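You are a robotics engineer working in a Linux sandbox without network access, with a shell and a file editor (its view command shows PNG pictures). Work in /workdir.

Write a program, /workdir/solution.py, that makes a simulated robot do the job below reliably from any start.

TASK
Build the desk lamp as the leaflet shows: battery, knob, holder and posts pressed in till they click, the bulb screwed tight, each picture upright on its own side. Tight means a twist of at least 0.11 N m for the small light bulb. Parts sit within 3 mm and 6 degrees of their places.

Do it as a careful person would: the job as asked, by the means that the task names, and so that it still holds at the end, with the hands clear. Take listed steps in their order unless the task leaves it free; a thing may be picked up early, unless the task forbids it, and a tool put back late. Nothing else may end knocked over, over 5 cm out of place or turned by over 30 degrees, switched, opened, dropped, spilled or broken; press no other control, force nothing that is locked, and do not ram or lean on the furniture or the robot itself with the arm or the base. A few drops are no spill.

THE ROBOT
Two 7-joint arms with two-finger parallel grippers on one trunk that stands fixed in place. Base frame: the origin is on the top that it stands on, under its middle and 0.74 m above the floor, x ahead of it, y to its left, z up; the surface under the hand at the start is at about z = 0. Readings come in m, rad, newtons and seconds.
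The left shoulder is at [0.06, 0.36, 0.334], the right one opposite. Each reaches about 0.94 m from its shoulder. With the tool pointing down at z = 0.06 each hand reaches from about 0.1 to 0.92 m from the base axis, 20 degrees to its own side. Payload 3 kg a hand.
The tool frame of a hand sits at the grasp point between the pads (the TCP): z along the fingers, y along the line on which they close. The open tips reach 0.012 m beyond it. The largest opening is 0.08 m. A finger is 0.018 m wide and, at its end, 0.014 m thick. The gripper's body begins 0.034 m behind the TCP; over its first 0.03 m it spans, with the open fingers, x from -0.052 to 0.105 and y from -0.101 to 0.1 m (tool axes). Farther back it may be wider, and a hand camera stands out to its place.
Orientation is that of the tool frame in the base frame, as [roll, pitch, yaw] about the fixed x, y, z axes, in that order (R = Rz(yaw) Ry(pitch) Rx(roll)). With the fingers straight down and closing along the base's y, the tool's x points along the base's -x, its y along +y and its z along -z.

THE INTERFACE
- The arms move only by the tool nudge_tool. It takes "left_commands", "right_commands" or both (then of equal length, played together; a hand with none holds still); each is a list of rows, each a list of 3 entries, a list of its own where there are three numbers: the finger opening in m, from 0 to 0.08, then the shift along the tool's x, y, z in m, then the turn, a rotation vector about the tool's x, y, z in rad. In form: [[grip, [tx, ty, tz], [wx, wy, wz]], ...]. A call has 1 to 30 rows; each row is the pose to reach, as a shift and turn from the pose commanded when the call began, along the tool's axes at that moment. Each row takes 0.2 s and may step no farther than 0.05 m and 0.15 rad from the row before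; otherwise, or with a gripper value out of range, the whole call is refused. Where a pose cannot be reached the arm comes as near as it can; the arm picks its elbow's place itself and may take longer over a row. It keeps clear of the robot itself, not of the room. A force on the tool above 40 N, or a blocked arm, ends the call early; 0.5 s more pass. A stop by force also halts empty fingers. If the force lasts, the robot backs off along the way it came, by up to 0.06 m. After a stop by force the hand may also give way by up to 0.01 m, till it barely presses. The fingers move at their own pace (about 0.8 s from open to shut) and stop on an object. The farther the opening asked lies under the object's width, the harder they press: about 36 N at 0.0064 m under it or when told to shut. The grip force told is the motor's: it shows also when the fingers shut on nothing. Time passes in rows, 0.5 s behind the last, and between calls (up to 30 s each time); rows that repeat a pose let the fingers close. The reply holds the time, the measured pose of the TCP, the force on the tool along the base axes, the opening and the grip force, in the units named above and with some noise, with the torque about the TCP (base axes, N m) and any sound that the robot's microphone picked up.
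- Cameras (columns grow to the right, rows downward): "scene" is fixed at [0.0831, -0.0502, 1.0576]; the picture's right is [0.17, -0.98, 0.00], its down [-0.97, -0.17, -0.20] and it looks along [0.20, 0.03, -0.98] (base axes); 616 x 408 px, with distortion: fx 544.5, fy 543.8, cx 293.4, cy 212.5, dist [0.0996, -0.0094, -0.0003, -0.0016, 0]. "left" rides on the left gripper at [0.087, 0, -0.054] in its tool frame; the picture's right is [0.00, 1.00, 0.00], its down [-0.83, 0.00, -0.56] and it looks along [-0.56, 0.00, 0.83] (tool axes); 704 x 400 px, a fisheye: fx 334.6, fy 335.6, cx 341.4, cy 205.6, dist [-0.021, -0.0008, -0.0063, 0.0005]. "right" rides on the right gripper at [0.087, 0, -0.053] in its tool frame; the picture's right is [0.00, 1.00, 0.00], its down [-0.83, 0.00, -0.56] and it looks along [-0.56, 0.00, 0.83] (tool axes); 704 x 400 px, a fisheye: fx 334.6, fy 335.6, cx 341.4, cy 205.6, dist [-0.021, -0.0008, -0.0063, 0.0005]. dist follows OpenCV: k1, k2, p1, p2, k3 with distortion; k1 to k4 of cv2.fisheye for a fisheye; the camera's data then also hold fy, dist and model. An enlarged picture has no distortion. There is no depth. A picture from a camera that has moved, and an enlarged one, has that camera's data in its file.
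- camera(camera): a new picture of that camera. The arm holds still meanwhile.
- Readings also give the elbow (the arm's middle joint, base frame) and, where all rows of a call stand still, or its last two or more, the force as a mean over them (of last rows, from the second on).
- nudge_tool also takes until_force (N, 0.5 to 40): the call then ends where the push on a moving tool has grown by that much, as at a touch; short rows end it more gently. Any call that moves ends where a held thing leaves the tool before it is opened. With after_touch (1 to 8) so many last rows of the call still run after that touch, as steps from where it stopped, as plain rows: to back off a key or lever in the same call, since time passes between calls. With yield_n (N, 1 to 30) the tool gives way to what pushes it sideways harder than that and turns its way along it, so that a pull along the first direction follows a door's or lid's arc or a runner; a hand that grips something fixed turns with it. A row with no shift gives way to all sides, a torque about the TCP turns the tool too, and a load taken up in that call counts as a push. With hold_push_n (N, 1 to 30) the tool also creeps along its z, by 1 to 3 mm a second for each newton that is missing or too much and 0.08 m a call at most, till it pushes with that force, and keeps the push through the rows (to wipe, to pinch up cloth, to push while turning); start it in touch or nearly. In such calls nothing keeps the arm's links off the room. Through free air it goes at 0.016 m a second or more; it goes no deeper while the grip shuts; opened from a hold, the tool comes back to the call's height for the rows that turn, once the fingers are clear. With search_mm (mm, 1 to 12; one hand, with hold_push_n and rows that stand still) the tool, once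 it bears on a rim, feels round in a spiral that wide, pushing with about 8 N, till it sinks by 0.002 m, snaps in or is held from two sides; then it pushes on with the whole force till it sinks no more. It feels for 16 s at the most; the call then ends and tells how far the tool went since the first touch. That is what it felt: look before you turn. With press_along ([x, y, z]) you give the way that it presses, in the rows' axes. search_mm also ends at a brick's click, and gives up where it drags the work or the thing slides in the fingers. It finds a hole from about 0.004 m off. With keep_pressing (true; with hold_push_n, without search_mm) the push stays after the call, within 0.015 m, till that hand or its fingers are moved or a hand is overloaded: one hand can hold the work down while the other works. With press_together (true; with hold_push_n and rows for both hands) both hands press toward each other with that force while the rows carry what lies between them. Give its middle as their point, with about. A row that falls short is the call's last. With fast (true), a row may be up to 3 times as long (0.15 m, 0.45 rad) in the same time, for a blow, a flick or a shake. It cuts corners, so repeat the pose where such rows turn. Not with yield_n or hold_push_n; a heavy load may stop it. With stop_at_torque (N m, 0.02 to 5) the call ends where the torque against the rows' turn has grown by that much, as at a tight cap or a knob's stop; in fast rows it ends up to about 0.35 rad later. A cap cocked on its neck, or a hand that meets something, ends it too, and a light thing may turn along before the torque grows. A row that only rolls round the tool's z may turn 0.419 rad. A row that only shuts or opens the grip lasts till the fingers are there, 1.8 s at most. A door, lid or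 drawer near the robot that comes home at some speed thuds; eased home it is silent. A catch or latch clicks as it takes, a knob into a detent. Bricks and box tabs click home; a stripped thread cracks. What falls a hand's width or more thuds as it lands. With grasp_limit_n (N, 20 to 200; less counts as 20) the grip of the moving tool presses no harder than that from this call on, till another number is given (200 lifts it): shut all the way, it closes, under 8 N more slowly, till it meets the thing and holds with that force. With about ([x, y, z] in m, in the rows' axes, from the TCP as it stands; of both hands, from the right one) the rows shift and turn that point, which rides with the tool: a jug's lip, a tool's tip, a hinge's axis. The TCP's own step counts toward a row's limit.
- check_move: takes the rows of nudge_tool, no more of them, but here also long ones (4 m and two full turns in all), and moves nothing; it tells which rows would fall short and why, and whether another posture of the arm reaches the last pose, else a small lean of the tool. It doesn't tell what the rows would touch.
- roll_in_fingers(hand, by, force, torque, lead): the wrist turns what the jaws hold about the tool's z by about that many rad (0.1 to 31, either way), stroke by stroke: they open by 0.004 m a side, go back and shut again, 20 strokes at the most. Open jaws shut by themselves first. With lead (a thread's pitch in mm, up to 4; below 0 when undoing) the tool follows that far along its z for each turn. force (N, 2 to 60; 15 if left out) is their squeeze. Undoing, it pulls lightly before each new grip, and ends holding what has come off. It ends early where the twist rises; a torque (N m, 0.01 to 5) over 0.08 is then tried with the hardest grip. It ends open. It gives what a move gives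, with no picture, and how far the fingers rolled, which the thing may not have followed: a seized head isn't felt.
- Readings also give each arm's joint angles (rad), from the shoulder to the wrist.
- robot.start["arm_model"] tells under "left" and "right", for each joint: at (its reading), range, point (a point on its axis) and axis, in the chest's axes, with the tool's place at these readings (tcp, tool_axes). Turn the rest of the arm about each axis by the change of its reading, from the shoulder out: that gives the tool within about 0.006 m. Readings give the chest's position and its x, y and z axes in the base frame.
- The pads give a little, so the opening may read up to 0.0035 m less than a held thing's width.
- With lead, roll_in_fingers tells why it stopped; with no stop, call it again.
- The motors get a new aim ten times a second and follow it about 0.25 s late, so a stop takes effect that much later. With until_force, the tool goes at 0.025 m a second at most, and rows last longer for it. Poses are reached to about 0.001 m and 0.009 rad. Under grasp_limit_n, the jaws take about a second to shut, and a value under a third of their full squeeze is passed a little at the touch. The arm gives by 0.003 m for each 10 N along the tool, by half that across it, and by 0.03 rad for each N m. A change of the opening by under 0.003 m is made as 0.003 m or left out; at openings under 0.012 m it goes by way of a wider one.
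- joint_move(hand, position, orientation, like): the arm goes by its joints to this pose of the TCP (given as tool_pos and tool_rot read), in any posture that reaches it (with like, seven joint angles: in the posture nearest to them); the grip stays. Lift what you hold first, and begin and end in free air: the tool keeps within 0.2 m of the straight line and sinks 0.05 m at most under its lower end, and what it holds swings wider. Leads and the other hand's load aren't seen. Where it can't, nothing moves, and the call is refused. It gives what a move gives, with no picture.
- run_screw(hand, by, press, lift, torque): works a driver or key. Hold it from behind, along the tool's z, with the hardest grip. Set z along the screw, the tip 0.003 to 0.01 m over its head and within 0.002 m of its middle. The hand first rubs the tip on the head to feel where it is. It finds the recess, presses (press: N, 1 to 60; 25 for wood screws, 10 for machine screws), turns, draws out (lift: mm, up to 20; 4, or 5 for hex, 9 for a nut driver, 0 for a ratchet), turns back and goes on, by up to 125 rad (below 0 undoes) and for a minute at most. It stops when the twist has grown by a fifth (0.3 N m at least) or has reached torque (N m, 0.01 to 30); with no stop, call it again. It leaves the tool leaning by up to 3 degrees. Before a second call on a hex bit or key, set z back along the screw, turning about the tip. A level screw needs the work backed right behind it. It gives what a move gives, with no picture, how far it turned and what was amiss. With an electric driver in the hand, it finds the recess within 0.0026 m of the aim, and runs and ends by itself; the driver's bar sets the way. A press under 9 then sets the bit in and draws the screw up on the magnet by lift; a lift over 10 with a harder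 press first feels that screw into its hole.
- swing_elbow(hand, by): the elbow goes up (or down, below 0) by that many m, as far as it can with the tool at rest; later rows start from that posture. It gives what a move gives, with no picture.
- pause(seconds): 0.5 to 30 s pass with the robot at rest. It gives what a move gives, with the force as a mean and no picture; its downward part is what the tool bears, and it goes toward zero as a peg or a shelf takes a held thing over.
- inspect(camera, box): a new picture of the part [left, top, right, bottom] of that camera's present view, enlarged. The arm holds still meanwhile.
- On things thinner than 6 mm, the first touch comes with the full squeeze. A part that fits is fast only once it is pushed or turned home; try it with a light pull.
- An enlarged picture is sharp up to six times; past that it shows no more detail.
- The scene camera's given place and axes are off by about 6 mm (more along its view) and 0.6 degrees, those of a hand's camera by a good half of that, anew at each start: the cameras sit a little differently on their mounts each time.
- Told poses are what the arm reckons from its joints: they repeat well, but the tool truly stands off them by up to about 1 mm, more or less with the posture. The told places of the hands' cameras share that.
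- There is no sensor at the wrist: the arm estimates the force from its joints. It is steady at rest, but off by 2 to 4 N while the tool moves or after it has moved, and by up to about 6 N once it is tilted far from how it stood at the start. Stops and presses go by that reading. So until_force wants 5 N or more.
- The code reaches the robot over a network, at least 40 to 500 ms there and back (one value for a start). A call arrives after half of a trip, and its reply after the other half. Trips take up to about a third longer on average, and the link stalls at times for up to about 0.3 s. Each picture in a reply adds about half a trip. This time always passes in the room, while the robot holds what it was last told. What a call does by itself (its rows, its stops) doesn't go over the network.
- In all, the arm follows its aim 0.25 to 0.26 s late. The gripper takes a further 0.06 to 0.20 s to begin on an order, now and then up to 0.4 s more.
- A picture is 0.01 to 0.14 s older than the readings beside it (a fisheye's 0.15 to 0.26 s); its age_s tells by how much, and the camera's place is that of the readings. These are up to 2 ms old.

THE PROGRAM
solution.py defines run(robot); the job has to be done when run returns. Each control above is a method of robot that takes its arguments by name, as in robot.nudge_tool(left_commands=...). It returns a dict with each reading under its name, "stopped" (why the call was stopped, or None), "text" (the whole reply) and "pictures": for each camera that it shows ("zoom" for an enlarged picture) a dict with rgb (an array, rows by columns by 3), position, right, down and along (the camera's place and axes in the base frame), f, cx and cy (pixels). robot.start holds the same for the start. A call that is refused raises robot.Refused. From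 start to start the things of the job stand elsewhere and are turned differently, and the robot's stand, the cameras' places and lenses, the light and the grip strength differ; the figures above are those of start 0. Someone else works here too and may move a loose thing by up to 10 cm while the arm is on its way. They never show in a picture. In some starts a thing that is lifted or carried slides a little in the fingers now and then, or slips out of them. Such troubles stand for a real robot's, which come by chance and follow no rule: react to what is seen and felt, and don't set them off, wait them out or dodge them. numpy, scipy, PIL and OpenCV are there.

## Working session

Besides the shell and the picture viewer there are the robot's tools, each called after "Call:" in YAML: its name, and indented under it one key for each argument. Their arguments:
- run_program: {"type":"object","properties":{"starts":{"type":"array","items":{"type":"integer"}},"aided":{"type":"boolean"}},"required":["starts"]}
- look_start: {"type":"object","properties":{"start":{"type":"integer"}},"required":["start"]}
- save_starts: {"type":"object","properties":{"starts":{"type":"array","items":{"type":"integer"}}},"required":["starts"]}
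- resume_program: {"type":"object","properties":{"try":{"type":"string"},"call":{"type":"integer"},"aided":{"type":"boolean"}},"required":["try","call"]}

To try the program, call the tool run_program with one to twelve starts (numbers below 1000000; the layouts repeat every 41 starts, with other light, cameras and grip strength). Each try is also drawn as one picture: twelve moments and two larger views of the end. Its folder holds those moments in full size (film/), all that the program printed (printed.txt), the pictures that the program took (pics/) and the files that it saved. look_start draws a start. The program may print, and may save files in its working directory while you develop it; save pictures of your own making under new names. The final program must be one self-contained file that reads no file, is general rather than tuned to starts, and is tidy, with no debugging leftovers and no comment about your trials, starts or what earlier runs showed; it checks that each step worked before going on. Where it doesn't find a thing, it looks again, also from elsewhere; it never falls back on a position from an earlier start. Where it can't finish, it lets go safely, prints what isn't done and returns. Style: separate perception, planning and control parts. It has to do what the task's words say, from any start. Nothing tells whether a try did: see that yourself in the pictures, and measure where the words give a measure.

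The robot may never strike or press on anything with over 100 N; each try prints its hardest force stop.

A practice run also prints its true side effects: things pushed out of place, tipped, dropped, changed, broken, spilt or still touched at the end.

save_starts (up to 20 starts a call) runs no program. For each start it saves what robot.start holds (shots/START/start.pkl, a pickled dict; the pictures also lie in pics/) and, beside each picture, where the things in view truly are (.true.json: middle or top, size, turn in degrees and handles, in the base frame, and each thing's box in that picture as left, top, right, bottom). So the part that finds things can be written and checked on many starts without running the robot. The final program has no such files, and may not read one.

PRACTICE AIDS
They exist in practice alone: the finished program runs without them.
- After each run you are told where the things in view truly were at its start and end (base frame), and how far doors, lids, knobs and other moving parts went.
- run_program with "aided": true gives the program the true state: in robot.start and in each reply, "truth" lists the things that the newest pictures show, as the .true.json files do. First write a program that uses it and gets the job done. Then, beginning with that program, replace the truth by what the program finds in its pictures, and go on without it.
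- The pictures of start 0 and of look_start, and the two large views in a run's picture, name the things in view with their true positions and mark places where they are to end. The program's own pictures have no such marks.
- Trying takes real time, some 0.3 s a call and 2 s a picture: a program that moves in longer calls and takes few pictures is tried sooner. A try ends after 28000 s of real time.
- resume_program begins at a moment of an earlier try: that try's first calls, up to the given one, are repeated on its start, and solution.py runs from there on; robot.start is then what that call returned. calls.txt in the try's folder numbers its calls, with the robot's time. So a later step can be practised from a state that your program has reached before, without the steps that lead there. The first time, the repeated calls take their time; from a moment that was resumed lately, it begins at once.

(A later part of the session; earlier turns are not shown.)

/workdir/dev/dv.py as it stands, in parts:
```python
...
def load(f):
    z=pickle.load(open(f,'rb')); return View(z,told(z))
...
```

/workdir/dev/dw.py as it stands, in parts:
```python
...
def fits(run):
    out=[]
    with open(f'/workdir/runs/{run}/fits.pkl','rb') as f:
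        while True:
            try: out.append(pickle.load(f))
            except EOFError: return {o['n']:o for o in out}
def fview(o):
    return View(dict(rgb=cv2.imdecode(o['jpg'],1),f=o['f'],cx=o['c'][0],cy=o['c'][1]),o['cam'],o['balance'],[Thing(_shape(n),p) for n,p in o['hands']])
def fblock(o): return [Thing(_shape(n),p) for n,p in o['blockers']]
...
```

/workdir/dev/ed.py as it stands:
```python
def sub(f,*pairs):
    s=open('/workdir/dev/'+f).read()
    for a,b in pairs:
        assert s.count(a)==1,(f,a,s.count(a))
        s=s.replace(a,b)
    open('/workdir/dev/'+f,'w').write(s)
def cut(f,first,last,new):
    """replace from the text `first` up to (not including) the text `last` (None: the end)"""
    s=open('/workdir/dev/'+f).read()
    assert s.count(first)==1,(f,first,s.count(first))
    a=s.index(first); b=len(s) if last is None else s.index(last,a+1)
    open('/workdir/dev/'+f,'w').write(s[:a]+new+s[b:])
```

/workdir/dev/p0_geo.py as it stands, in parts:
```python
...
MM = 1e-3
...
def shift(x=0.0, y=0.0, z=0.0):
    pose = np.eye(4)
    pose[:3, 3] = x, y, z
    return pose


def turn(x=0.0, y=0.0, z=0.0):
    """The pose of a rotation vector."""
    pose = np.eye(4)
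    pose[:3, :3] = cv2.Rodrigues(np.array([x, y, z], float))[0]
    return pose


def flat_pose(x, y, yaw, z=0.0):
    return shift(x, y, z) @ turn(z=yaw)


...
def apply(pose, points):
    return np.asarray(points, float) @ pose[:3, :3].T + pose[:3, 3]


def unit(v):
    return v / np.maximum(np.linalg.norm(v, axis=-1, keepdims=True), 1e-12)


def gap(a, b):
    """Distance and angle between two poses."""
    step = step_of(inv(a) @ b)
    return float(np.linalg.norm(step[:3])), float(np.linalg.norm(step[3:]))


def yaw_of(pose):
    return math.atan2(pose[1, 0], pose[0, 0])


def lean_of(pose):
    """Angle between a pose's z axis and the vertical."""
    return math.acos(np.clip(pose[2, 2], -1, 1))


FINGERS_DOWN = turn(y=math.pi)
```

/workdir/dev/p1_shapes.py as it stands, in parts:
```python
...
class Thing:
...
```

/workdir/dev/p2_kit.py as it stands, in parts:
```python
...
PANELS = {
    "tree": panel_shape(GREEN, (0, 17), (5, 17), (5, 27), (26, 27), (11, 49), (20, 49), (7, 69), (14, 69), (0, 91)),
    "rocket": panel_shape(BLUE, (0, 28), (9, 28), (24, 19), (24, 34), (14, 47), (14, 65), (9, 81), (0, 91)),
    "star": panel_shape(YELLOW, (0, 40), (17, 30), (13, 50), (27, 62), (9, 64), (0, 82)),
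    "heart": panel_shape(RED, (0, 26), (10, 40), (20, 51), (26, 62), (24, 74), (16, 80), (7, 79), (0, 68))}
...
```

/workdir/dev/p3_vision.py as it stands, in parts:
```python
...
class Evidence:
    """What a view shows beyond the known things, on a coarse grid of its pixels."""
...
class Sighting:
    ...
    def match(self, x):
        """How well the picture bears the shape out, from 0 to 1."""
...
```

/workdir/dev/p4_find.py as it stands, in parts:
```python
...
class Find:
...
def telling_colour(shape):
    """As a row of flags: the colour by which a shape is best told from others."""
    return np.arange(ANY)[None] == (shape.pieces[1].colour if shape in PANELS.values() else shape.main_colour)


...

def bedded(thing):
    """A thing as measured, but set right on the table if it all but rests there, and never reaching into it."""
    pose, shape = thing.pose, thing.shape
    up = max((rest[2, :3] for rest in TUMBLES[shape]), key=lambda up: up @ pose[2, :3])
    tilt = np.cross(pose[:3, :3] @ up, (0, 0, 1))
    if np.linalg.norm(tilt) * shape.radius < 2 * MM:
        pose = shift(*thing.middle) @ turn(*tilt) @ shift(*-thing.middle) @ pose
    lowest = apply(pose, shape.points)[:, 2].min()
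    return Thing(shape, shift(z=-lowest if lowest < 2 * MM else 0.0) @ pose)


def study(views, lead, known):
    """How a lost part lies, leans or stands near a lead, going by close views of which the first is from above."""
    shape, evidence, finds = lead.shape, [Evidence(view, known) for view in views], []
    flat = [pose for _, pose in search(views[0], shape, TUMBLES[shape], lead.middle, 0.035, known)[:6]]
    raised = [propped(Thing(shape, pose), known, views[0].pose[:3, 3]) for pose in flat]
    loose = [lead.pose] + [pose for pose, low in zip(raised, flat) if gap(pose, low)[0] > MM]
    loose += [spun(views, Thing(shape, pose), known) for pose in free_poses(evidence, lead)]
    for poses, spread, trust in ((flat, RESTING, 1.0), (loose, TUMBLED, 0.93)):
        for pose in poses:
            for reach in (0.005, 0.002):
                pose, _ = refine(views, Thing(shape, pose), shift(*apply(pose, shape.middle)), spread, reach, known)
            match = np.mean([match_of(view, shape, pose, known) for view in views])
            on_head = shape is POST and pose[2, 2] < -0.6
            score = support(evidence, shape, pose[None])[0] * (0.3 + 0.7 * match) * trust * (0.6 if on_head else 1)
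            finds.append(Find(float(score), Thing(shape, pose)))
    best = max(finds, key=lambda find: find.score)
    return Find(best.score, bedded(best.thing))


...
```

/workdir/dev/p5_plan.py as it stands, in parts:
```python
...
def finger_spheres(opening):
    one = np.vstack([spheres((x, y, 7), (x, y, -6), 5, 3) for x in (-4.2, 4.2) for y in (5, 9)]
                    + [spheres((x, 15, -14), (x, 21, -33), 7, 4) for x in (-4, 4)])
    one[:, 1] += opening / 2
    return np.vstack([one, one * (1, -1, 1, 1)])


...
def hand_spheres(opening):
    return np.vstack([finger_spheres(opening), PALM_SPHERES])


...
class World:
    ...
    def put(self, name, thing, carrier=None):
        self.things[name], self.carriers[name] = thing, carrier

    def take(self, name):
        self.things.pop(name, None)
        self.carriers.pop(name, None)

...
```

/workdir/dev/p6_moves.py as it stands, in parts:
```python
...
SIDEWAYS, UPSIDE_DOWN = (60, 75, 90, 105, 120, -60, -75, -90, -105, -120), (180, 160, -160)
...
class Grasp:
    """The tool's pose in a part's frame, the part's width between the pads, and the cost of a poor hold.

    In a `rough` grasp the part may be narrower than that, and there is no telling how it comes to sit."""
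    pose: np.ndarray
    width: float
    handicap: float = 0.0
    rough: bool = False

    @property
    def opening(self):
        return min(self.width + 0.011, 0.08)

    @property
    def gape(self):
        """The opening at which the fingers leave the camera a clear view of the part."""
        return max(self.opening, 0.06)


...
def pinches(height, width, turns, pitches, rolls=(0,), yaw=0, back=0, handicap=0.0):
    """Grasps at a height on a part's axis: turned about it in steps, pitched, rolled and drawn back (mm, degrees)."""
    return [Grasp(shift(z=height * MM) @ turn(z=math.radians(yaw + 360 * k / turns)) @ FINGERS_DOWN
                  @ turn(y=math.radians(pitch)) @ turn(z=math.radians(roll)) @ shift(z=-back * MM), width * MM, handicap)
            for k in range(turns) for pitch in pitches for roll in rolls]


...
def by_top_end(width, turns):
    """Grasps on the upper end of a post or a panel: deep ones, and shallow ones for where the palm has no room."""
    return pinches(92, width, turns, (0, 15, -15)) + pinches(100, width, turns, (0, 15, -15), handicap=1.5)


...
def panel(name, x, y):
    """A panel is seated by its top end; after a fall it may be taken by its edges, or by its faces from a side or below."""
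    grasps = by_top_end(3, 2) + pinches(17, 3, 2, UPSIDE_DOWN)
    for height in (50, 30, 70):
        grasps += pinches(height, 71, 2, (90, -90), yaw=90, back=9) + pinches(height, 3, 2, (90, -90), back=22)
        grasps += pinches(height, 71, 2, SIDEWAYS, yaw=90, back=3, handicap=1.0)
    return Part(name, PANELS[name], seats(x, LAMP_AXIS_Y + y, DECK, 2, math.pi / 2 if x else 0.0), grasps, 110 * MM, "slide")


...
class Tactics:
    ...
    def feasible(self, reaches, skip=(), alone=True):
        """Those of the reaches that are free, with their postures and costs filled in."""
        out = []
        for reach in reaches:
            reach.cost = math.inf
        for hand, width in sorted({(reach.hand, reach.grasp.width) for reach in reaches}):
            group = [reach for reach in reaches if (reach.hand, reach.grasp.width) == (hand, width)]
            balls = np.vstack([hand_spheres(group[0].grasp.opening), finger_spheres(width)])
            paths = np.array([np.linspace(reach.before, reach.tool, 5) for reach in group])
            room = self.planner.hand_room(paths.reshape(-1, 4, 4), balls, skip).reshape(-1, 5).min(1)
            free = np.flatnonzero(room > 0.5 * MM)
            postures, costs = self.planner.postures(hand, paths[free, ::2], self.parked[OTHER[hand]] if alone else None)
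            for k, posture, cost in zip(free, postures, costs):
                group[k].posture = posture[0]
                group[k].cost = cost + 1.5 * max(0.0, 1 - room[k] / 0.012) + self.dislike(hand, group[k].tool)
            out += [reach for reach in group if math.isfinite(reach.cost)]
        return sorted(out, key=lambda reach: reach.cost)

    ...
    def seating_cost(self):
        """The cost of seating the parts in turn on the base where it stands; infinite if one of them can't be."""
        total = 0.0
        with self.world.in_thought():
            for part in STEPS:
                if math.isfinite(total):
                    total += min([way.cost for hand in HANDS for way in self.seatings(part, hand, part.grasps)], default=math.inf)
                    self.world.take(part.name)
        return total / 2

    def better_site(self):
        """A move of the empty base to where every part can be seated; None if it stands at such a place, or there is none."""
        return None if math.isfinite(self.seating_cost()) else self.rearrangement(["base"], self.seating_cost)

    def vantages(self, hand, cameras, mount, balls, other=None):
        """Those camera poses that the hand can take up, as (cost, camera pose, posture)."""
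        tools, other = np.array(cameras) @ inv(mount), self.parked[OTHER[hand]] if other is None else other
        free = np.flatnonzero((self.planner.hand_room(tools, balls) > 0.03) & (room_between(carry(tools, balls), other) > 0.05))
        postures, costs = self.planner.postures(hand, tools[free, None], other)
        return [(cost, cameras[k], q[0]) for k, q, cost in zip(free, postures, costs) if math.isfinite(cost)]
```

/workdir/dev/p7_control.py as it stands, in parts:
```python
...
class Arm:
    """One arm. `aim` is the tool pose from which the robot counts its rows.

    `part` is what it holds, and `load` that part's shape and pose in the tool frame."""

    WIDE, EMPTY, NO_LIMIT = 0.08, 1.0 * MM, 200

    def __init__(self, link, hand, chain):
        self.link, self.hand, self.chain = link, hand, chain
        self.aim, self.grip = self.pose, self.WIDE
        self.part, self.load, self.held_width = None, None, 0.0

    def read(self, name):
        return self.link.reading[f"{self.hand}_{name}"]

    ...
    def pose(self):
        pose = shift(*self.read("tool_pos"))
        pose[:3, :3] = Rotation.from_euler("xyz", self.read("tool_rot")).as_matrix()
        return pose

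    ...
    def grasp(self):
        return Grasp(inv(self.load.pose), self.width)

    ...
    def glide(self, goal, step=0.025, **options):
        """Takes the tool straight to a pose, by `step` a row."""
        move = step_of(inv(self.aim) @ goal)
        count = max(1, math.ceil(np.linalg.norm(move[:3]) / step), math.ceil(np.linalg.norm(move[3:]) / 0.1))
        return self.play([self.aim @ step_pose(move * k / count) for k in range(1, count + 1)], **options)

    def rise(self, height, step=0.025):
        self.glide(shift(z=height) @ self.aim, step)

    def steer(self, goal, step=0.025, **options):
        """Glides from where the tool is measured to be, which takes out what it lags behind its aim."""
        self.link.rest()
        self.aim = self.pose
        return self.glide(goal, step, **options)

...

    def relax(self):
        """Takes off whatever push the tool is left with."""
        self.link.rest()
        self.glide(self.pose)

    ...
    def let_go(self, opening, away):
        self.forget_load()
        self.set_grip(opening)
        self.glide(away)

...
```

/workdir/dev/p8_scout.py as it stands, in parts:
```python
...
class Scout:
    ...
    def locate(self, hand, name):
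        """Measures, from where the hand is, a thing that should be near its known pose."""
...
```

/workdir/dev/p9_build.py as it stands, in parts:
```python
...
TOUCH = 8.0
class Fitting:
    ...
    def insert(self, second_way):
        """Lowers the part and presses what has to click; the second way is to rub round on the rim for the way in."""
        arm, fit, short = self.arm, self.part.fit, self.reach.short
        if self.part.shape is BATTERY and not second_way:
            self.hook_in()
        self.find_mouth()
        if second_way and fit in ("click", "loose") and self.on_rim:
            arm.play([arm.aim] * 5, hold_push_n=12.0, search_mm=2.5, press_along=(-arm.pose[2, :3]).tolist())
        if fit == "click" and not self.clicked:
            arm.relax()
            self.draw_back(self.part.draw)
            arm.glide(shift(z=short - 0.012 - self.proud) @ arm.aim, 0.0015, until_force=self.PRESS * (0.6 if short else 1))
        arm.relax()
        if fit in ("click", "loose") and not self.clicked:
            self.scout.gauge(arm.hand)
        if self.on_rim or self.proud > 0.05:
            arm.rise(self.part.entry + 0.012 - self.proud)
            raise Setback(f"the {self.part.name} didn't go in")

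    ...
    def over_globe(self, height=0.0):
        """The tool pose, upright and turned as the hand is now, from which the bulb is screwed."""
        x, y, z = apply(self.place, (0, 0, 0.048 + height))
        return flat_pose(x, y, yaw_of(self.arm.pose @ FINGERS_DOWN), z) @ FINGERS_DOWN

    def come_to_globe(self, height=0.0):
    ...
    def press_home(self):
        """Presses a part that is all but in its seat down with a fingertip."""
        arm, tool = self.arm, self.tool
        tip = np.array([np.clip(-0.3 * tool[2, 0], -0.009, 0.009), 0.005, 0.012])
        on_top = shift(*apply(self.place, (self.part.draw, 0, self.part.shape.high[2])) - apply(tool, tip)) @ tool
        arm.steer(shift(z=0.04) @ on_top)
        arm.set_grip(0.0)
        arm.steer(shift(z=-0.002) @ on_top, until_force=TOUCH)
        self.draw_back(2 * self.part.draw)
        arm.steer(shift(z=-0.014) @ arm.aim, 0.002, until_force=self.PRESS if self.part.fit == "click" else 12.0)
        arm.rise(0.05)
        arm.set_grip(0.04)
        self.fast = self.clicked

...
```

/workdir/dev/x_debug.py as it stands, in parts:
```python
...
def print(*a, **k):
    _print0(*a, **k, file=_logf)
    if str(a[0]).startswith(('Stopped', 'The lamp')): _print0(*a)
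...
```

View /workdir/tmp/a.png

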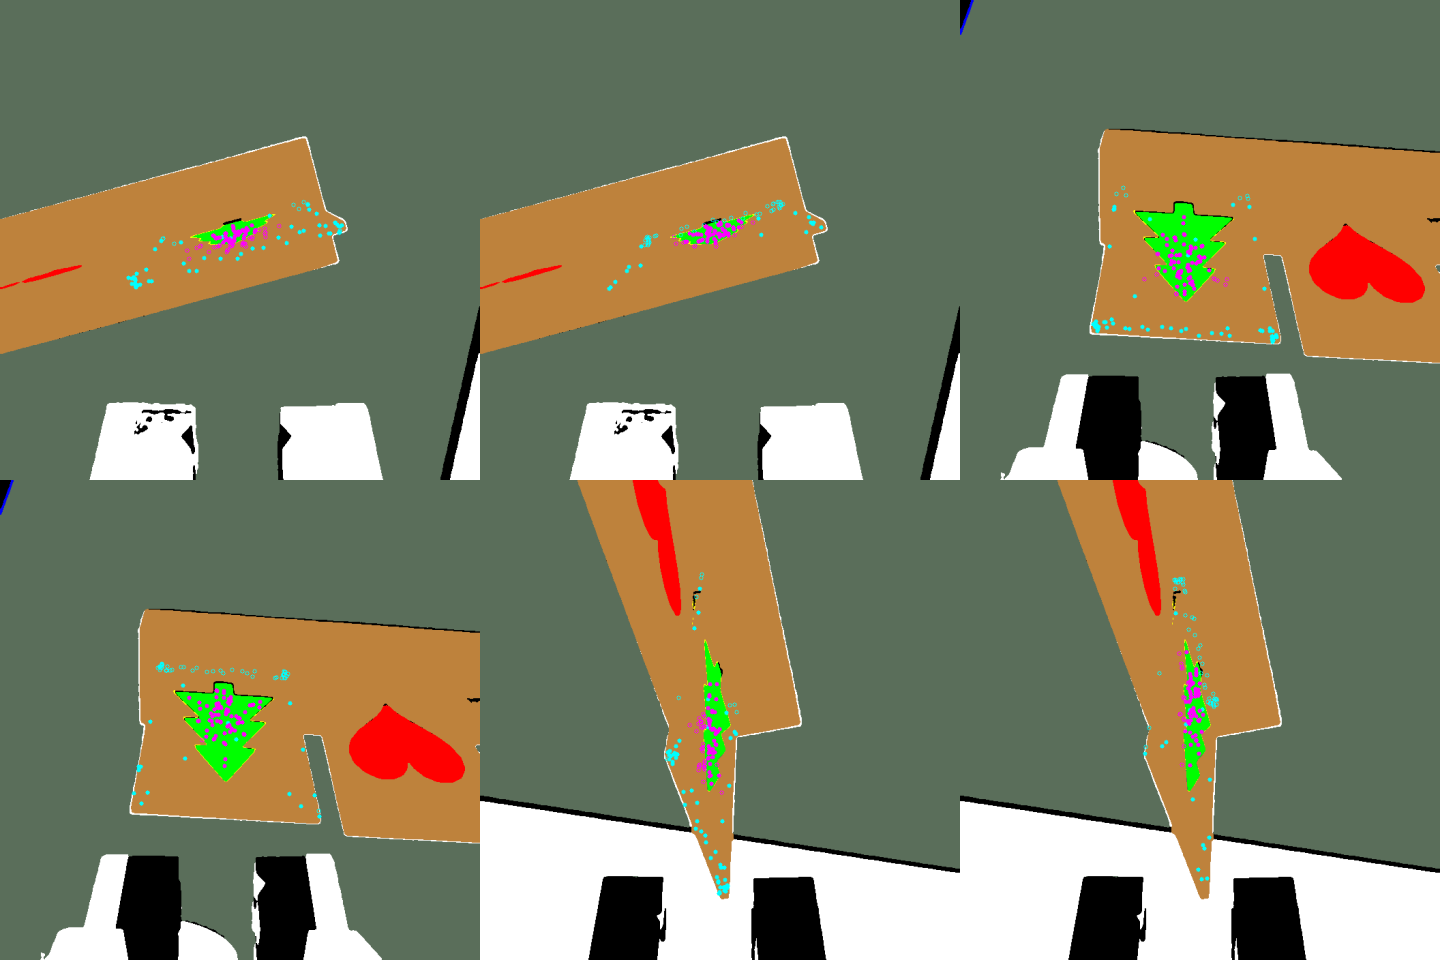

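```bash
cd /workdir/dev; export OMP_NUM_THREADS=1; cat > /tmp/e.py <<'E'
from ed import *
sub('p4_find.py',('''def bedded(thing):''','''def right_way_up(evidence, thing):
    """A panel as measured, or turned end for end if the tips of its picture show better that way."""
    shape = thing.shape
    rim, middle = shape.pieces[1].points * (1, 0, 1), shift(*shape.middle)
    tips = np.linspace(rim.mean(0), rim, 11)[6:10].reshape(-1, 3)
    poses = [thing.pose, thing.pose @ middle @ turn(y=math.pi) @ inv(middle)]
    votes = [sum(each.votes(apply(pose, tips), telling_colour(shape)).sum() for each in evidence) for pose in poses]
    return Thing(shape, poses[int(np.argmax(votes))])


def bedded(thing):'''),
("    return Find(best.score, bedded(best.thing))","    return Find(best.score, bedded(right_way_up(evidence, best.thing) if shape in PANELS.values() else best.thing))"))
E
PYTHONPATH=. python3 /tmp/e.py; cat > /tmp/t.py <<'E'
import sys,os
sys.argv=['x']; exec(open('/workdir/dev/dw.py').read().split("if __name__")[0])
for r in sorted(glob.glob('/workdir/runs/03[5-9]_start*')):
    r=os.path.basename(r)
    if not os.path.exists(f'/workdir/runs/{r}/fits.pkl'): continue
    F=fits(r); groups={}
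    for n,o in F.items():
        if o['who']=='study' and o['shape'] in list(PANELS): groups.setdefault(o['pose'].tobytes(),[]).append(o)
    for g in groups.values():
        o=g[0]; shape=PANELS[o['shape']]; ev=[Evidence(fview(x),fblock(o)) for x in g]
        rim,middle=shape.pieces[1].points*(1,0,1),shift(*shape.middle); tips=np.linspace(rim.mean(0),rim,11)[6:10].reshape(-1,3)
        v=[sum(e.votes(apply(p,tips),telling_colour(shape)).sum() for e in ev)/len(tips) for p in (o['pose'],o['pose']@middle@turn(y=math.pi)@inv(middle))]
        print(r,o['n'],o['shape'],'match %.2f'%np.mean([x['match'] for x in g]),o['pose'][:3,2],np.round(v,2),'FLIP' if v[1]>v[0] else '')
E
python3 /tmp/t.py
```

```text
036_start42 159 tree match 0.87 [ 0.92 -0.39  0.  ] [2.09 1.38] 
036_start42 167 rocket match 0.71 [0.11 0.99 0.01] [2.96 1.11] 
036_start42 174 rocket match 0.76 [0.11 0.99 0.01] [3.   1.11] 
036_start42 187 heart match 0.94 [-0.34  0.94  0.  ] [ 1.   -0.04] 
037_start42 144 tree match 0.36 [ 0.05 -0.97  0.22] [-0.3  -0.41] 
037_start42 148 tree match 0.35 [ 0.04 -0.98  0.21] [0.66 0.14] 
037_start42 163 tree match 0.08 [ 0.14 -0.16  0.98] [-3.45 -3.62] 
037_start42 171 tree match 0.05 [-0.94  0.03  0.34] [-0.53 -0.25] FLIP
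037_start42 172 tree match 0.07 [0.13 0.6  0.79] [ 0.44 -0.03] 
037_start42 181 rocket match 0.56 [-0.68  0.71  0.2 ] [1.39 3.93] FLIP
037_start42 189 rocket match 0.56 [-0.88  0.41  0.24] [1.32 3.93] FLIP
037_start42 198 rocket match 0.70 [-0.81  0.58 -0.04] [4.   1.46] 
037_start42 215 star match 0.93 [-1.   -0.07 -0.  ] [1. 0.] 
037_start42 220 star match 0.92 [-1.   -0.07  0.  ] [1. 0.] 
037_start42 225 star match 0.93 [-1.   -0.07  0.  ] [1. 0.] 
037_start42 231 heart match 0.90 [ 0.71  0.71 -0.  ] [-4. -4.] 
037_start42 235 heart match 0.26 [-0.22 -0.    0.98] [0.12 0.21] FLIP
037_start42 236 heart match 0.18 [-0.05 -0.54  0.84] [-2.32 -0.75] FLIP
037_start42 240 heart match 0.83 [0.71 0.71 0.  ] [-4. -4.] 
037_start42 244 heart match 0.07 [ 0.96  0.27 -0.08] [-1.38 -2.61] 
037_start42 252 heart match 0.84 [ 0.71  0.71 -0.  ] [-4. -4.] 
037_start42 256 heart match 0.85 [-0.71 -0.71  0.  ] [-4. -4.] 
037_start42 260 heart match 0.08 [ 0.62  0.77 -0.16] [-0.88 -2.15] 
037_start45 166 tree match 0.13 [-0.76 -0.64  0.12] [-1.19 -0.84] FLIP
037_start45 170 tree match 0.18 [-0.9  -0.43  0.03] [-2.05 -1.59] FLIP
037_start45 174 tree match 0.18 [0.59 0.65 0.49] [-1.31 -0.14] FLIP
037_start45 178 tree match 0.14 [-0.35 -0.52  0.78] [-0.02 -0.16] 
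037_start45 186 tree match 0.10 [-0.2  -0.67  0.71] [-1.   -0.83] FLIP
037_start45 190 tree match 0.21 [-0.6   0.29  0.75] [-1.22 -0.19] FLIP
037_start45 194 tree match 0.16 [-0.86 -0.5   0.1 ] [-1.34 -0.91] FLIP
037_start45 198 tree match 0.14 [ 0.96  0.22 -0.18] [-1.69 -0.7 ] FLIP
037_start45 202 tree match 0.05 [0.65 0.29 0.7 ] [0. 0.] 
037_start45 216 star match 0.76 [-0.48 -0.88  0.  ] [ 2.95 -0.55] 
037_start45 233 heart match 0.62 [ 0.31 -0.95 -0.02] [ 4.   -0.11] 
037_start47 234 tree match 0.08 [-0.48 -0.09  0.87] [-0.12  0.  ] FLIP
037_start47 238 tree match 0.09 [-0.47 -0.37  0.8 ] [-0.34 -0.12] FLIP
037_start47 242 tree match 0.18 [ 0.55 -0.15  0.82] [0.69 0.47] 
037_start47 246 tree match 0.24 [ 0.79 -0.28  0.54] [0.97 0.3 ] 
037_start47 254 tree match 0.11 [-0.06 -0.03  1.  ] [-0.94 -0.5 ] FLIP
037_start47 258 tree match 0.05 [-0.68  0.19  0.71] [-0.39 -0.06] FLIP
037_start47 262 tree match 0.17 [ 0.58 -0.16  0.8 ] [0.84 0.38] 
037_start47 266 tree match 0.17 [ 0.56 -0.16  0.81] [1.94 0.28] 
037_start47 274 tree match 0.15 [ 0.46 -0.88  0.12] [-0.39 -0.05] FLIP
037_start47 278 tree match 0.14 [-0.36 -0.71  0.61] [-0.16  0.  ] FLIP
037_start47 282 tree match 0.11 [ 0.56 -0.76  0.34] [0.84 0.22] 
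037_start47 286 tree match 0.13 [ 0.83  0.46 -0.33] [1.36 0.69] 
037_start47 295 rocket match 0.80 [ 0.13  0.99 -0.  ] [3.96 1.46] 
037_start47 303 rocket match 0.79 [ 0.03  1.   -0.  ] [3.93 1.54] 
037_start47 311 rocket match 0.84 [0.02 1.   0.  ] [3.93 1.39] 
037_start47 319 rocket match 0.80 [ 0.02  1.   -0.  ] [4.   1.46] 
037_start47 336 star match 0.50 [-0.3   0.89  0.36] [ 2.65 -0.35] 
037_start47 340 star match 0.68 [-0.3   0.89  0.35] [2.65 0.45] 
037_start47 355 star match 0.83 [ 0.7  -0.71  0.  ] [ 1.1 -0.6] 
037_start47 359 star match 0.83 [ 0.7  -0.71  0.  ] [ 0.65 -1.3 ] 
037_start47 368 star match 0.81 [ 0.71 -0.71  0.  ] [1.8  0.05] 
037_start47 372 star match 0.82 [ 0.71 -0.71  0.  ] [ 0.7 -1.1] 
037_start47 383 star match 0.82 [1.   0.01 0.  ] [ 1.5 -0.7] 
037_start47 387 star match 0.74 [1.   0.01 0.  ] [ 1.7 -0.5] 
037_start47 398 star match 0.77 [-1.    0.01  0.  ] [3.65 0.  ] 
037_start47 407 star match 0.86 [-1.    0.01 -0.  ] [3.65 0.1 ] 
037_start47 424 heart match 0.80 [-0.25 -0.97  0.  ] [3.89 0.  ] 
037_start47 439 heart match 0.78 [ 1.   -0.01  0.  ] [ 1.61 -0.11] 
037_start47 443 heart match 0.76 [ 1.   -0.01  0.  ] [ 0.64 -0.71] 
037_start47 453 heart match 0.82 [-0.71 -0.7   0.  ] [2.86 0.  ] 
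037_start47 457 heart match 0.78 [-0.71 -0.7  -0.  ] [ 1.86 -1.  ] 
037_start47 468 heart match 0.77 [ 1.   -0.01  0.  ] [ 2.29 -0.18] 
037_start47 472 heart match 0.82 [ 1.   -0.01  0.  ] [ 1.68 -0.82] 
037_start47 506 heart match 0.79 [-1.   -0.01 -0.  ] [ 2.   -0.89] 
037_start47 510 heart match 0.76 [-1. -0. -0.] [ 1.82 -0.82] 
037_start47 521 heart match 0.71 [ 1. -0.  0.] [ 2.18 -0.14] 
037_start47 525 heart match 0.81 [ 1. -0.  0.] [ 1.68 -0.46] 
037_start47 535 heart match 0.79 [-1.   -0.01 -0.  ] [ 2.07 -1.14] 
037_start47 539 heart match 0.83 [-1.   -0.01 -0.  ] [ 1.96 -0.82] 
037_start47 550 heart match 0.87 [1.   0.01 0.  ] [3.89 0.18] 
037_start52 158 tree match 0.21 [-0.28 -0.96 -0.08] [-0.02  0.  ] FLIP
037_start52 166 tree match 0.19 [ 0.02 -0.99 -0.15] [-0.94 -0.11] FLIP
037_start52 199 heart match 0.73 [-0.11  0.99 -0.01] [ 3.89 -0.11] 
037_start55 166 tree match 0.82 [-0.28  0.96 -0.  ] [2.75 1.78] 
037_start55 194 heart match 0.86 [ 0.25  0.97 -0.  ] [ 3.86 -0.07] 
039_start24 101 tree match 0.63 [-0.06 -0.03 -1.  ] [-0.16  1.72] FLIP
039_start24 105 tree match 0.60 [-0.06 -0.03 -1.  ] [-0.34  1.53] FLIP
039_start24 126 tree match 0.79 [0. 1. 0.] [2.66 1.88] 
039_start24 131 tree match 0.84 [-0.01  1.   -0.  ] [2.59 1.78] 
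```

```bash
cd /workdir; cat > /tmp/t.py <<'E'
import re,glob,numpy as np
np.set_printoptions(precision=1,suppress=True,linewidth=170)
rows=[]
for f in sorted(glob.glob('/workdir/runs/03[4589]_start*/log.txt')):
    prev=None; part=''
    for l in open(f):
        if l.startswith('====='): part=l.split()[1]
        m=re.match(r'\s*(\d+)\s+[\d.]+ (\w+)\s+(left|right)\s+(\w+)\s+\[([^\]]*)\] F \[([^\]]*)\]',l)
        if not m: continue
        p=np.array(m[5].split(),float); F=np.array(m[6].split(),float)
        if m[2] in('insert','press_home') and "until_force': 32" in l and prev is not None:
            sh=np.array([60,360 if m[3]=='left' else -360]); out=p[:2]-sh; r=np.linalg.norm(out); out/=r; side=np.array([-out[1],out[0]])
            d=p-prev[0]; dF=F-prev[1]
            rows.append((part[:4],m[2],m[3],r,dF[2],dF[:2]@out,dF[:2]@side,d[:2]@out,d[:2]@side,d[2],'heard' in l))
        prev=(p,F)
print('loaded at the end: part how hand radius Fz Fout Fside dout dside dz click')
for r in sorted([r for r in rows if r[4]>15],key=lambda r:r[3]): print(r[:3],np.array(r[3:10]),r[10])
print('holder, stopped by force')
for r in sorted([r for r in rows if r[4]<=15 and r[0]=='hold'],key=lambda r:(r[1],r[3])): print(r[:3],np.array(r[3:10]),r[10])
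E
python3 /tmp/t.py
```

```text
loaded at the end: part how hand radius Fz Fout Fside dout dside dz click
('hold', 'press_home', 'right') [333.2  29.   -9.3   0.4  -1.4   0.2  -4.3] True
('knob', 'insert', 'left') [359.1  18.8  -3.6   0.6   1.4   0.1  -7.2] True
('post', 'insert', 'right') [375.3  27.4  -8.3   0.9   1.   -0.2  -9.5] True
('knob', 'insert', 'left') [387.8  29.  -10.4  -0.7   0.1  -0.3  -3.9] True
('post', 'insert', 'left') [397.6  25.   -5.9   0.8   0.7  -0.2  -2.8] True
('knob', 'insert', 'right') [419.3  24.4  -9.9  -0.6  -0.2   0.5  -4.6] True
('knob', 'insert', 'left') [431.1  26.3  -7.5   0.2  -0.2   0.3  -4. ] True
('knob', 'insert', 'right') [431.3  25.9  -6.8  -1.6   0.7  -0.1  -3.5] True
('post', 'insert', 'right') [431.9  29.4  -7.2  -0.6   0.6  -0.3  -1.3] True
('knob', 'insert', 'right') [432.4  19.9  -2.7  -0.5  -0.2   0.   -6.1] True
('post', 'insert', 'right') [441.2  29.6  -8.4  -0.2   0.5  -0.2  -1.8] True
('post', 'insert', 'right') [442.4  27.7  -9.3  -4.1   0.7  -0.9  -1.5] True
('batt', 'insert', 'left') [442.7  26.3  -8.7   2.1   0.4  -0.1 -10. ] True
('hold', 'insert', 'right') [443.5  28.6 -11.3   0.6   0.3  -0.3  -5.7] True
('post', 'insert', 'left') [444.2  28.3  -7.6   0.1   1.2  -0.3  -1.5] True
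('knob', 'insert', 'right') [445.4  27.2  -6.8  -1.4   0.4  -0.   -3.6] True
('post', 'insert', 'right') [445.5  26.1  -7.5  -0.4   1.7  -0.2  -1.2] True
('knob', 'insert', 'right') [450.6  25.   -6.5   1.7   0.4   0.1  -4.8] True
('knob', 'insert', 'left') [456.5  28.4 -10.1  -0.4   0.3  -0.3  -3.7] True
('post', 'insert', 'right') [456.8  29.2  -8.3  -0.9   0.7  -0.7  -1. ] True
('knob', 'insert', 'left') [457.3  26.5  -7.9  -0.6   0.5  -0.2  -4.1] True
('knob', 'insert', 'left') [465.1  28.2 -11.2   1.3   0.3   0.1  -2.9] True
('post', 'insert', 'left') [476.5  28.3  -5.7   0.9   2.6   0.4  -1.5] True
('hold', 'press_home', 'right') [477.9  23.4 -11.3   2.4  -0.6   0.3  -5.4] True
('post', 'insert', 'left') [479.6  27.6  -6.7   1.2   1.4   0.2  -1.4] True
('post', 'insert', 'left') [480.3  29.   -8.5  -0.6   1.3   0.3  -1.3] True
('knob', 'insert', 'right') [485.4  29.5 -11.    0.5   0.5  -0.3  -3.5] True
('post', 'insert', 'right') [486.2  29.   -4.5  -0.7   2.1  -0.5  -1.2] True
('knob', 'insert', 'left') [487.1  20.3  -8.8   0.1  -0.1  -0.1  -5.4] True
('post', 'insert', 'right') [488.   28.9  -9.6   0.7   0.1   0.6  -1.3] True
('post', 'insert', 'right') [489.8  29.  -10.4   2.3   1.3   0.5  -1.2] True
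('knob', 'insert', 'right') [491.8  23.3  -7.6  -0.2   0.6  -0.4  -3.6] True
('batt', 'insert', 'right') [492.3  28.9  -8.8   0.6   0.3   0.3  -9.2] True
('knob', 'insert', 'right') [492.7  23.   -6.    0.1   1.1  -0.3  -4.6] True
('knob', 'insert', 'right') [493.2  24.6 -10.1  -2.7   0.3  -0.2  -4.1] True
('batt', 'insert', 'right') [493.5  27.4  -9.3   0.5   1.1  -0.   -9.8] True
('knob', 'insert', 'right') [495.   21.   -7.   -2.8   0.    0.6  -5.5] True
('post', 'insert', 'left') [498.9  28.5  -8.8  -3.1   1.2   0.1  -1.1] True
('post', 'insert', 'right') [499.4  27.5 -10.4  -2.5   0.6  -0.2  -1.5] True
('batt', 'insert', 'left') [499.8  28.4 -11.7  -0.4   0.2  -0.4  -8.9] True
('post', 'insert', 'right') [499.8  27.5  -7.7   1.3   0.6   0.   -1.2] True
('post', 'insert', 'right') [499.9  27.6 -10.2  -0.8   0.9  -0.3  -1. ] True
('post', 'insert', 'right') [500.3  25.5  -9.6  -0.3  -0.2  -0.1  -1.2] True
('post', 'insert', 'left') [503.5  28.1  -7.2   1.8   0.7   0.5  -1.1] True
('post', 'insert', 'right') [505.8  29.   -9.5   0.3   0.3   0.   -1.2] True
('post', 'insert', 'left') [505.8  26.   -6.6   0.    1.7   0.1  -1.5] True
('post', 'insert', 'left') [508.3  28.1  -9.3  -0.9  -0.2  -0.1  -1.3] True
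('post', 'insert', 'right') [508.5  25.1  -5.8   0.4   2.3   0.4  -1.2] True
('hold', 'insert', 'left') [512.   26.7 -10.3   2.4   0.4  -0.2  -5.6] True
('hold', 'press_home', 'right') [513.5  24.2 -10.6   1.2  -0.6   0.6  -4.7] True
('post', 'insert', 'right') [515.3  27.7  -9.3   2.8   1.    0.   -1.2] True
('hold', 'press_home', 'right') [515.7  24.5 -13.9   0.   -1.4   0.7  -4.6] True
('post', 'insert', 'right') [515.8  28.5  -6.4  -5.6   0.6   0.2  -1.1] True
('post', 'insert', 'right') [519.2  22.8  -7.5  -3.1   0.4  -0.6  -1.4] True
('post', 'insert', 'right') [522.   26.9 -10.6   1.    0.3   0.3  -1.3] True
('post', 'insert', 'right') [523.   26.6  -7.8   0.6   2.4   0.6  -1.2] True
('post', 'insert', 'right') [525.5  26.   -8.2  -0.4   0.7  -0.4  -1.3] True
('post', 'insert', 'right') [526.3  27.7  -8.    1.9   1.1   0.7  -1.3] True
('post', 'insert', 'right') [527.9  26.9  -6.2  -1.5   2.    0.1  -1.4] True
('post', 'insert', 'right') [528.5  27.1  -9.7  -1.3   0.5   0.3  -1.3] True
('post', 'insert', 'right') [531.2  28.3  -7.7   1.4   0.2   0.8  -1.2] True
('post', 'insert', 'left') [532.1  27.6  -9.3   0.4   0.7   0.   -1.4] True
('post', 'insert', 'right') [534.9  27.9  -9.   -1.    0.7   0.2  -1. ] True
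('hold', 'press_home', 'right') [535.4  21.8 -12.   -0.4  -1.2  -0.2  -4.5] True
('post', 'insert', 'right') [535.9  25.5  -7.7   1.6   0.6   0.4  -1.3] True
('post', 'insert', 'right') [536.1  25.9  -8.1   1.8   0.7  -0.1  -1.1] True
('post', 'insert', 'left') [536.4  26.1  -6.4  -2.8   0.7   0.1  -1.3] True
('post', 'insert', 'right') [536.7  27.9  -9.7  -1.7   0.1   0.2  -1.4] True
('post', 'insert', 'right') [536.8  26.6  -6.4   2.8   0.5   0.2  -1.1] True
('post', 'insert', 'right') [537.   25.2  -7.4  -1.3   1.2  -0.6  -1.3] True
('post', 'insert', 'right') [538.   24.7  -5.1   0.8   1.1  -0.1  -1.4] True
('hold', 'press_home', 'right') [539.5  24.2  -9.7   0.3  -0.1   0.6  -4. ] True
('post', 'insert', 'right') [541.1  27.5  -9.6   2.   -0.    0.4  -1.5] True
('post', 'insert', 'right') [543.2  25.2  -8.7   1.4   0.    0.1  -1.1] True
('batt', 'insert', 'left') [544.2  24.4  -9.9  -0.9   0.6  -0.2  -9.6] True
('hold', 'press_home', 'right') [546.   23.5 -10.8  -1.7   0.1   0.6  -3.7] True
('post', 'insert', 'right') [546.9  27.2 -10.5  -0.8   1.1  -0.1  -1.3] True
('knob', 'insert', 'right') [546.9  22.   -7.1  -0.9   1.   -0.4  -3.6] True
('post', 'insert', 'right') [549.4  25.1  -7.8   0.7   0.2   0.2  -1.2] True
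('knob', 'insert', 'right') [551.3  20.   -6.3  -0.    0.9  -0.3  -5. ] True
('knob', 'insert', 'left') [554.3  19.1  -7.9  -1.8   0.2  -0.8  -4.4] True
('post', 'insert', 'left') [556.5  26.5  -9.1   1.    1.1   0.3  -1.1] True
('knob', 'insert', 'right') [556.7  23.7  -8.1   0.6   0.4   0.4  -3.3] True
('post', 'insert', 'right') [557.   27.4  -7.8  -2.7   0.7   0.4  -1.2] True
('hold', 'insert', 'right') [558.6  28.9 -11.1   0.1   0.2  -0.3  -6.3] True
('hold', 'insert', 'right') [559.3  29.2 -11.6   0.5   0.4   0.1  -6.9] True
('knob', 'insert', 'right') [570.2  25.5 -11.5  -1.8   0.    0.   -1.7] True
('post', 'insert', 'left') [571.7  25.4  -9.6   1.2   1.4  -0.7  -1.2] True
('post', 'insert', 'right') [573.   25.6  -8.4   1.9   0.5   0.8  -1.4] True
('hold', 'press_home', 'right') [573.1  25.4 -10.4  -0.1   0.3   0.1  -2.8] True
('hold', 'insert', 'right') [573.4  27.5  -8.8   1.2   1.7  -0.2  -3.4] False
('batt', 'insert', 'right') [574.4  24.3  -9.2   1.1   1.7   0.2  -9.2] True
('post', 'insert', 'right') [575.3  24.3  -7.1   1.1   0.6   0.3  -1.1] True
('post', 'insert', 'right') [578.4  26.3  -7.7  -1.2   1.4  -0.3  -1.3] True
('post', 'insert', 'right') [584.6  26.1  -7.8   2.1   0.6  -0.4  -1.4] True
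('knob', 'insert', 'right') [590.5  26.9 -12.8   0.6  -0.2  -0.   -1.7] True
('post', 'insert', 'right') [598.8  24.6  -7.8   0.1   0.6  -0.   -1.2] True
('post', 'insert', 'right') [599.1  24.   -9.    0.7   0.3  -0.4  -1.1] True
holder, stopped by force
('hold', 'insert', 'left') [333.6   2.1   0.3   1.7  -0.1  -0.1  -5.4] True
('hold', 'insert', 'left') [335.3   1.   -0.6   0.1  -0.4   0.1  -0.2] False
('hold', 'insert', 'right') [338.2   3.8  -0.1  -0.5   0.9  -0.1  -3. ] False
('hold', 'insert', 'left') [359.5   0.5   1.1   1.   -0.   -0.4  -6.7] True
('hold', 'insert', 'right') [429.6   1.2   1.4  -0.8   1.   -0.3  -5. ] True
('hold', 'insert', 'right') [430.3   3.9  -2.1  -0.1  -0.1  -0.   -6.5] True
('hold', 'insert', 'left') [437.8   3.8  -0.9  -0.7   0.6   0.   -4.8] True
('hold', 'insert', 'left') [438.5   2.2   1.2   0.2   0.7   0.1  -2.3] False
('hold', 'insert', 'left') [444.    1.2   0.4  -0.    0.4  -0.2  -6. ] True
('hold', 'insert', 'right') [444.6   1.7   1.2  -0.5   0.   -0.4  -5.7] True
('hold', 'insert', 'left') [467.8  -0.3   1.7  -0.5   0.3   0.3  -5.6] True
('hold', 'insert', 'left') [476.8   1.5   0.9  -1.2   0.5   0.1  -5.6] True
('hold', 'insert', 'left') [480.5   0.5   1.5  -1.7   1.7  -0.2  -3.2] False
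('hold', 'insert', 'right') [483.2   3.5  -1.4   0.   -0.2   0.1  -1. ] False
('hold', 'insert', 'right') [486.5   1.9  -0.3  -0.5   0.7  -0.1  -5.1] True
('hold', 'insert', 'right') [488.3   0.4   2.1   2.4   1.    0.5  -1.5] False
('hold', 'insert', 'left') [490.4  -0.8   0.7  -0.6   0.1  -0.4  -2.8] False
('hold', 'insert', 'right') [493.3   1.2   0.7   0.7   0.9  -0.1  -1.9] False
('hold', 'insert', 'right') [503.4   2.2  -0.6   0.7   0.2   0.1  -6.7] True
('hold', 'insert', 'right') [518.5   0.6  -0.9   0.2   0.7  -0.8  -2.9] False
('hold', 'insert', 'right') [520.7  -0.9   1.    0.4   0.7   0.4  -1.5] False
('hold', 'insert', 'right') [537.1   2.6   0.7  -1.5   0.8   0.4  -2. ] False
('hold', 'insert', 'right') [542.7   4.4   1.5  -2.3   0.9  -0.7  -1.6] False
('hold', 'insert', 'right') [551.5  -0.4  -1.   -0.5   0.5  -0.4  -4. ] False
('hold', 'press_home', 'left') [429.4   0.4  -0.3   0.3  -0.6  -0.7  -4.6] True
('hold', 'press_home', 'left') [476.2   0.5   0.1  -0.1  -0.3   0.8  -2.6] True
('hold', 'press_home', 'right') [486.6   0.    0.1  -0.   -0.3   0.2  -4.9] True
('hold', 'press_home', 'right') [492.9  -0.2   0.4   0.8  -0.1   0.3  -3.6] True
('hold', 'press_home', 'left') [492.9   0.5   1.4  -0.4   0.   -0.2  -0.5] False
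('hold', 'press_home', 'left') [494.3   2.4  -1.4  -1.6   1.   -0.4  -0.6] False
('hold', 'press_home', 'left') [495.4   3.   -0.4   0.2   2.4  -1.2  -0.9] False
```

```bash
cd /workdir/dev; export OMP_NUM_THREADS=1; mkdir -p bak7; cp p[0-9]_*.py bak7/; cat > /tmp/e.py <<'E'
from ed import *
sub('p6_moves.py',
('''    rough: bool = False

    @property
    def opening(self):
        return min(self.width + 0.011, 0.08)
''','''    rough: bool = False
    margin: float = 0.011

    @property
    def opening(self):
        return min(self.width + self.margin, 0.08)
'''),
('''    """A panel is seated by its top end; after a fall it may be taken by its edges, or by its faces from a side or below."""
    grasps = by_top_end(3, 2) + pinches(17, 3, 2, UPSIDE_DOWN)
''','''    """A panel is picked and seated by its top end, with room for it to lean in the rack.

    After a fall it may be taken by its edges, or by its faces from a side or from below."""
    grasps = [replace(grasp, margin=0.026) for grasp in by_top_end(3, 2)] + pinches(17, 3, 2, UPSIDE_DOWN)
'''),
('''        out = []
        for reach in reaches:
            reach.cost = math.inf
        for hand, width in sorted({(reach.hand, reach.grasp.width) for reach in reaches}):
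            group = [reach for reach in reaches if (reach.hand, reach.grasp.width) == (hand, width)]
            balls = np.vstack([hand_spheres(group[0].grasp.opening), finger_spheres(width)])
''','''        out, groups = [], {}
        for reach in reaches:
            reach.cost = math.inf
            groups.setdefault((reach.hand, reach.grasp.width, reach.grasp.opening), []).append(reach)
        for (hand, width, opening), group in groups.items():
            balls = np.vstack([hand_spheres(opening), finger_spheres(width)])
'''))
sub('p7_control.py',
('''    def relax(self):''','''    def press(self, travel, force):
        """Pushes down till it meets a force, aiming a little toward the shoulder, from which a loaded arm creeps away."""
        inward = unit((self.chain.shoulder - self.aim[:3, 3]) * (1, 1, 0))
        self.glide(shift(*self.CREEP * force * inward - (0, 0, travel)) @ self.aim, 0.0015, until_force=force)

    def relax(self):'''),
("    WIDE, EMPTY, NO_LIMIT = 0.08, 1.0 * MM, 200","    WIDE, EMPTY, NO_LIMIT, CREEP = 0.08, 1.0 * MM, 200, 0.1 * MM"))
sub('p9_build.py',
("            arm.glide(shift(z=short - 0.012 - self.proud) @ arm.aim, 0.0015, until_force=self.PRESS * (0.6 if short else 1))\n",
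 "            arm.press(self.proud - short + 0.012, self.PRESS * (0.6 if short else 1))\n"),
('''        """Presses a part that is all but in its seat down with a fingertip."""
        arm, tool = self.arm, self.tool
        tip = np.array([np.clip(-0.3 * tool[2, 0], -0.009, 0.009), 0.005, 0.012])
''','''        """Presses a part that is all but in its seat down: a thin one with one fingertip, a wide one flat under both."""
        arm, thin = self.arm, self.part.shape.high[2] > 0.1
        tool = upright(self.tool) if lean_of(self.tool @ FINGERS_DOWN) < 0.1 else self.tool
        tip = np.array([np.clip(-0.3 * tool[2, 0], -0.009, 0.009), 0.005 * thin, 0.012])
'''),
('''        arm.steer(shift(z=-0.014) @ arm.aim, 0.002, until_force=self.PRESS if self.part.fit == "click" else 12.0)
''','''        arm.press(0.016, self.PRESS if self.part.fit == "click" else 12.0)
'''),
('''        x, y, z = apply(self.place, (0, 0, 0.048 + height))
        return flat_pose(x, y, yaw_of(self.arm.pose @ FINGERS_DOWN), z) @ FINGERS_DOWN
''','''        return shift(*apply(self.place, (0, 0, 0.048 + height)) - self.arm.pose[:3, 3]) @ upright(self.arm.pose)
'''),
('''            self.world.take(part.name)
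            arm.rise(0.045, 0.012)
''','''            self.world.take(part.name)
            arm.rise(0.045, 0.012)
            if self.fitting and self.fitting.part is part and gap(pose, self.fitting.place)[0] < part.entry:
                self.check_parted(arm, pose)

    def check_parted(self, arm, pose):
        """Makes sure that the base has stayed down as a part was lifted out of it; if not, sets both down again."""
        try:
            self.scout.locate(arm.hand, "base")
        except Lost:
            if arm.part:
                arm.glide(pose @ inv(arm.load.pose), 0.005, until_force=2 * TOUCH)
                self.world.put(arm.part.name, Thing(arm.part.shape, self.fitting.place), "base")
                arm.let_go(arm.grasp.opening, shift(z=0.06) @ arm.aim)
            raise
'''))
E
PYTHONPATH=. python3 /tmp/e.py; cat p0_geo.py; cat resume.sh
```

```text
import itertools
import math
from contextlib import contextmanager, suppress
from dataclasses import dataclass, field, replace
from functools import cached_property

import cv2
import numpy as np
from numpy.linalg import inv
from scipy.optimize import least_squares, linear_sum_assignment, linprog
from scipy.spatial import ConvexHull
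from scipy.spatial.transform import Rotation

MM = 1e-3
HANDS = ("left", "right")
OTHER = {"left": "right", "right": "left"}


# ======================================================================================
# Geometry: poses are 4 x 4 matrices, lengths are metres, angles are radians
# ======================================================================================

def shift(x=0.0, y=0.0, z=0.0):
    pose = np.eye(4)
    pose[:3, 3] = x, y, z
    return pose


def turn(x=0.0, y=0.0, z=0.0):
    """The pose of a rotation vector."""
    pose = np.eye(4)
    pose[:3, :3] = cv2.Rodrigues(np.array([x, y, z], float))[0]
    return pose


def flat_pose(x, y, yaw, z=0.0):
    return shift(x, y, z) @ turn(z=yaw)


def step_pose(step):
    """The pose of a six-vector: a shift, then a rotation vector."""
    return shift(*step[:3]) @ turn(*step[3:])


def step_of(pose):
    return np.r_[pose[:3, 3], Rotation.from_matrix(pose[:3, :3]).as_rotvec()]


def apply(pose, points):
    return np.asarray(points, float) @ pose[:3, :3].T + pose[:3, 3]


def unit(v):
    return v / np.maximum(np.linalg.norm(v, axis=-1, keepdims=True), 1e-12)


def gap(a, b):
    """Distance and angle between two poses."""
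    step = step_of(inv(a) @ b)
    return float(np.linalg.norm(step[:3])), float(np.linalg.norm(step[3:]))


def yaw_of(pose):
    return math.atan2(pose[1, 0], pose[0, 0])


def lean_of(pose):
    """Angle between a pose's z axis and the vertical."""
    return math.acos(np.clip(pose[2, 2], -1, 1))


FINGERS_DOWN = turn(y=math.pi)
#!/bin/bash
# usage: resume.sh run part [last-part] [extra files]   -> builds a solution that goes on from the saved state
cd /workdir/dev; run=$1; part=$2; last=$3; shift 3
cat > /tmp/x_resume.py <<EOF
def run(robot):
    builder, k = restore(robot, '/workdir/runs/$run/state_$part.pkl')
    for part in STEPS[k:]:
        builder.fit(part)
        if part.name.replace(' ', '') == '$last': break
    pickle.dump(0, open('end.pkl', 'wb'))
    try: Builder.fit(builder, STEPS[STEPS.index(part) + 1]) if False else None
    except Exception: pass
    for hand in HANDS: builder.crew.park(hand)
EOF
./build.sh x_debug.py /tmp/x_resume.py "$@"
python3 -c "
import pickle; print('resume at call', pickle.load(open('/workdir/runs/$run/state_$part.pkl','rb'))['calls'])"
```

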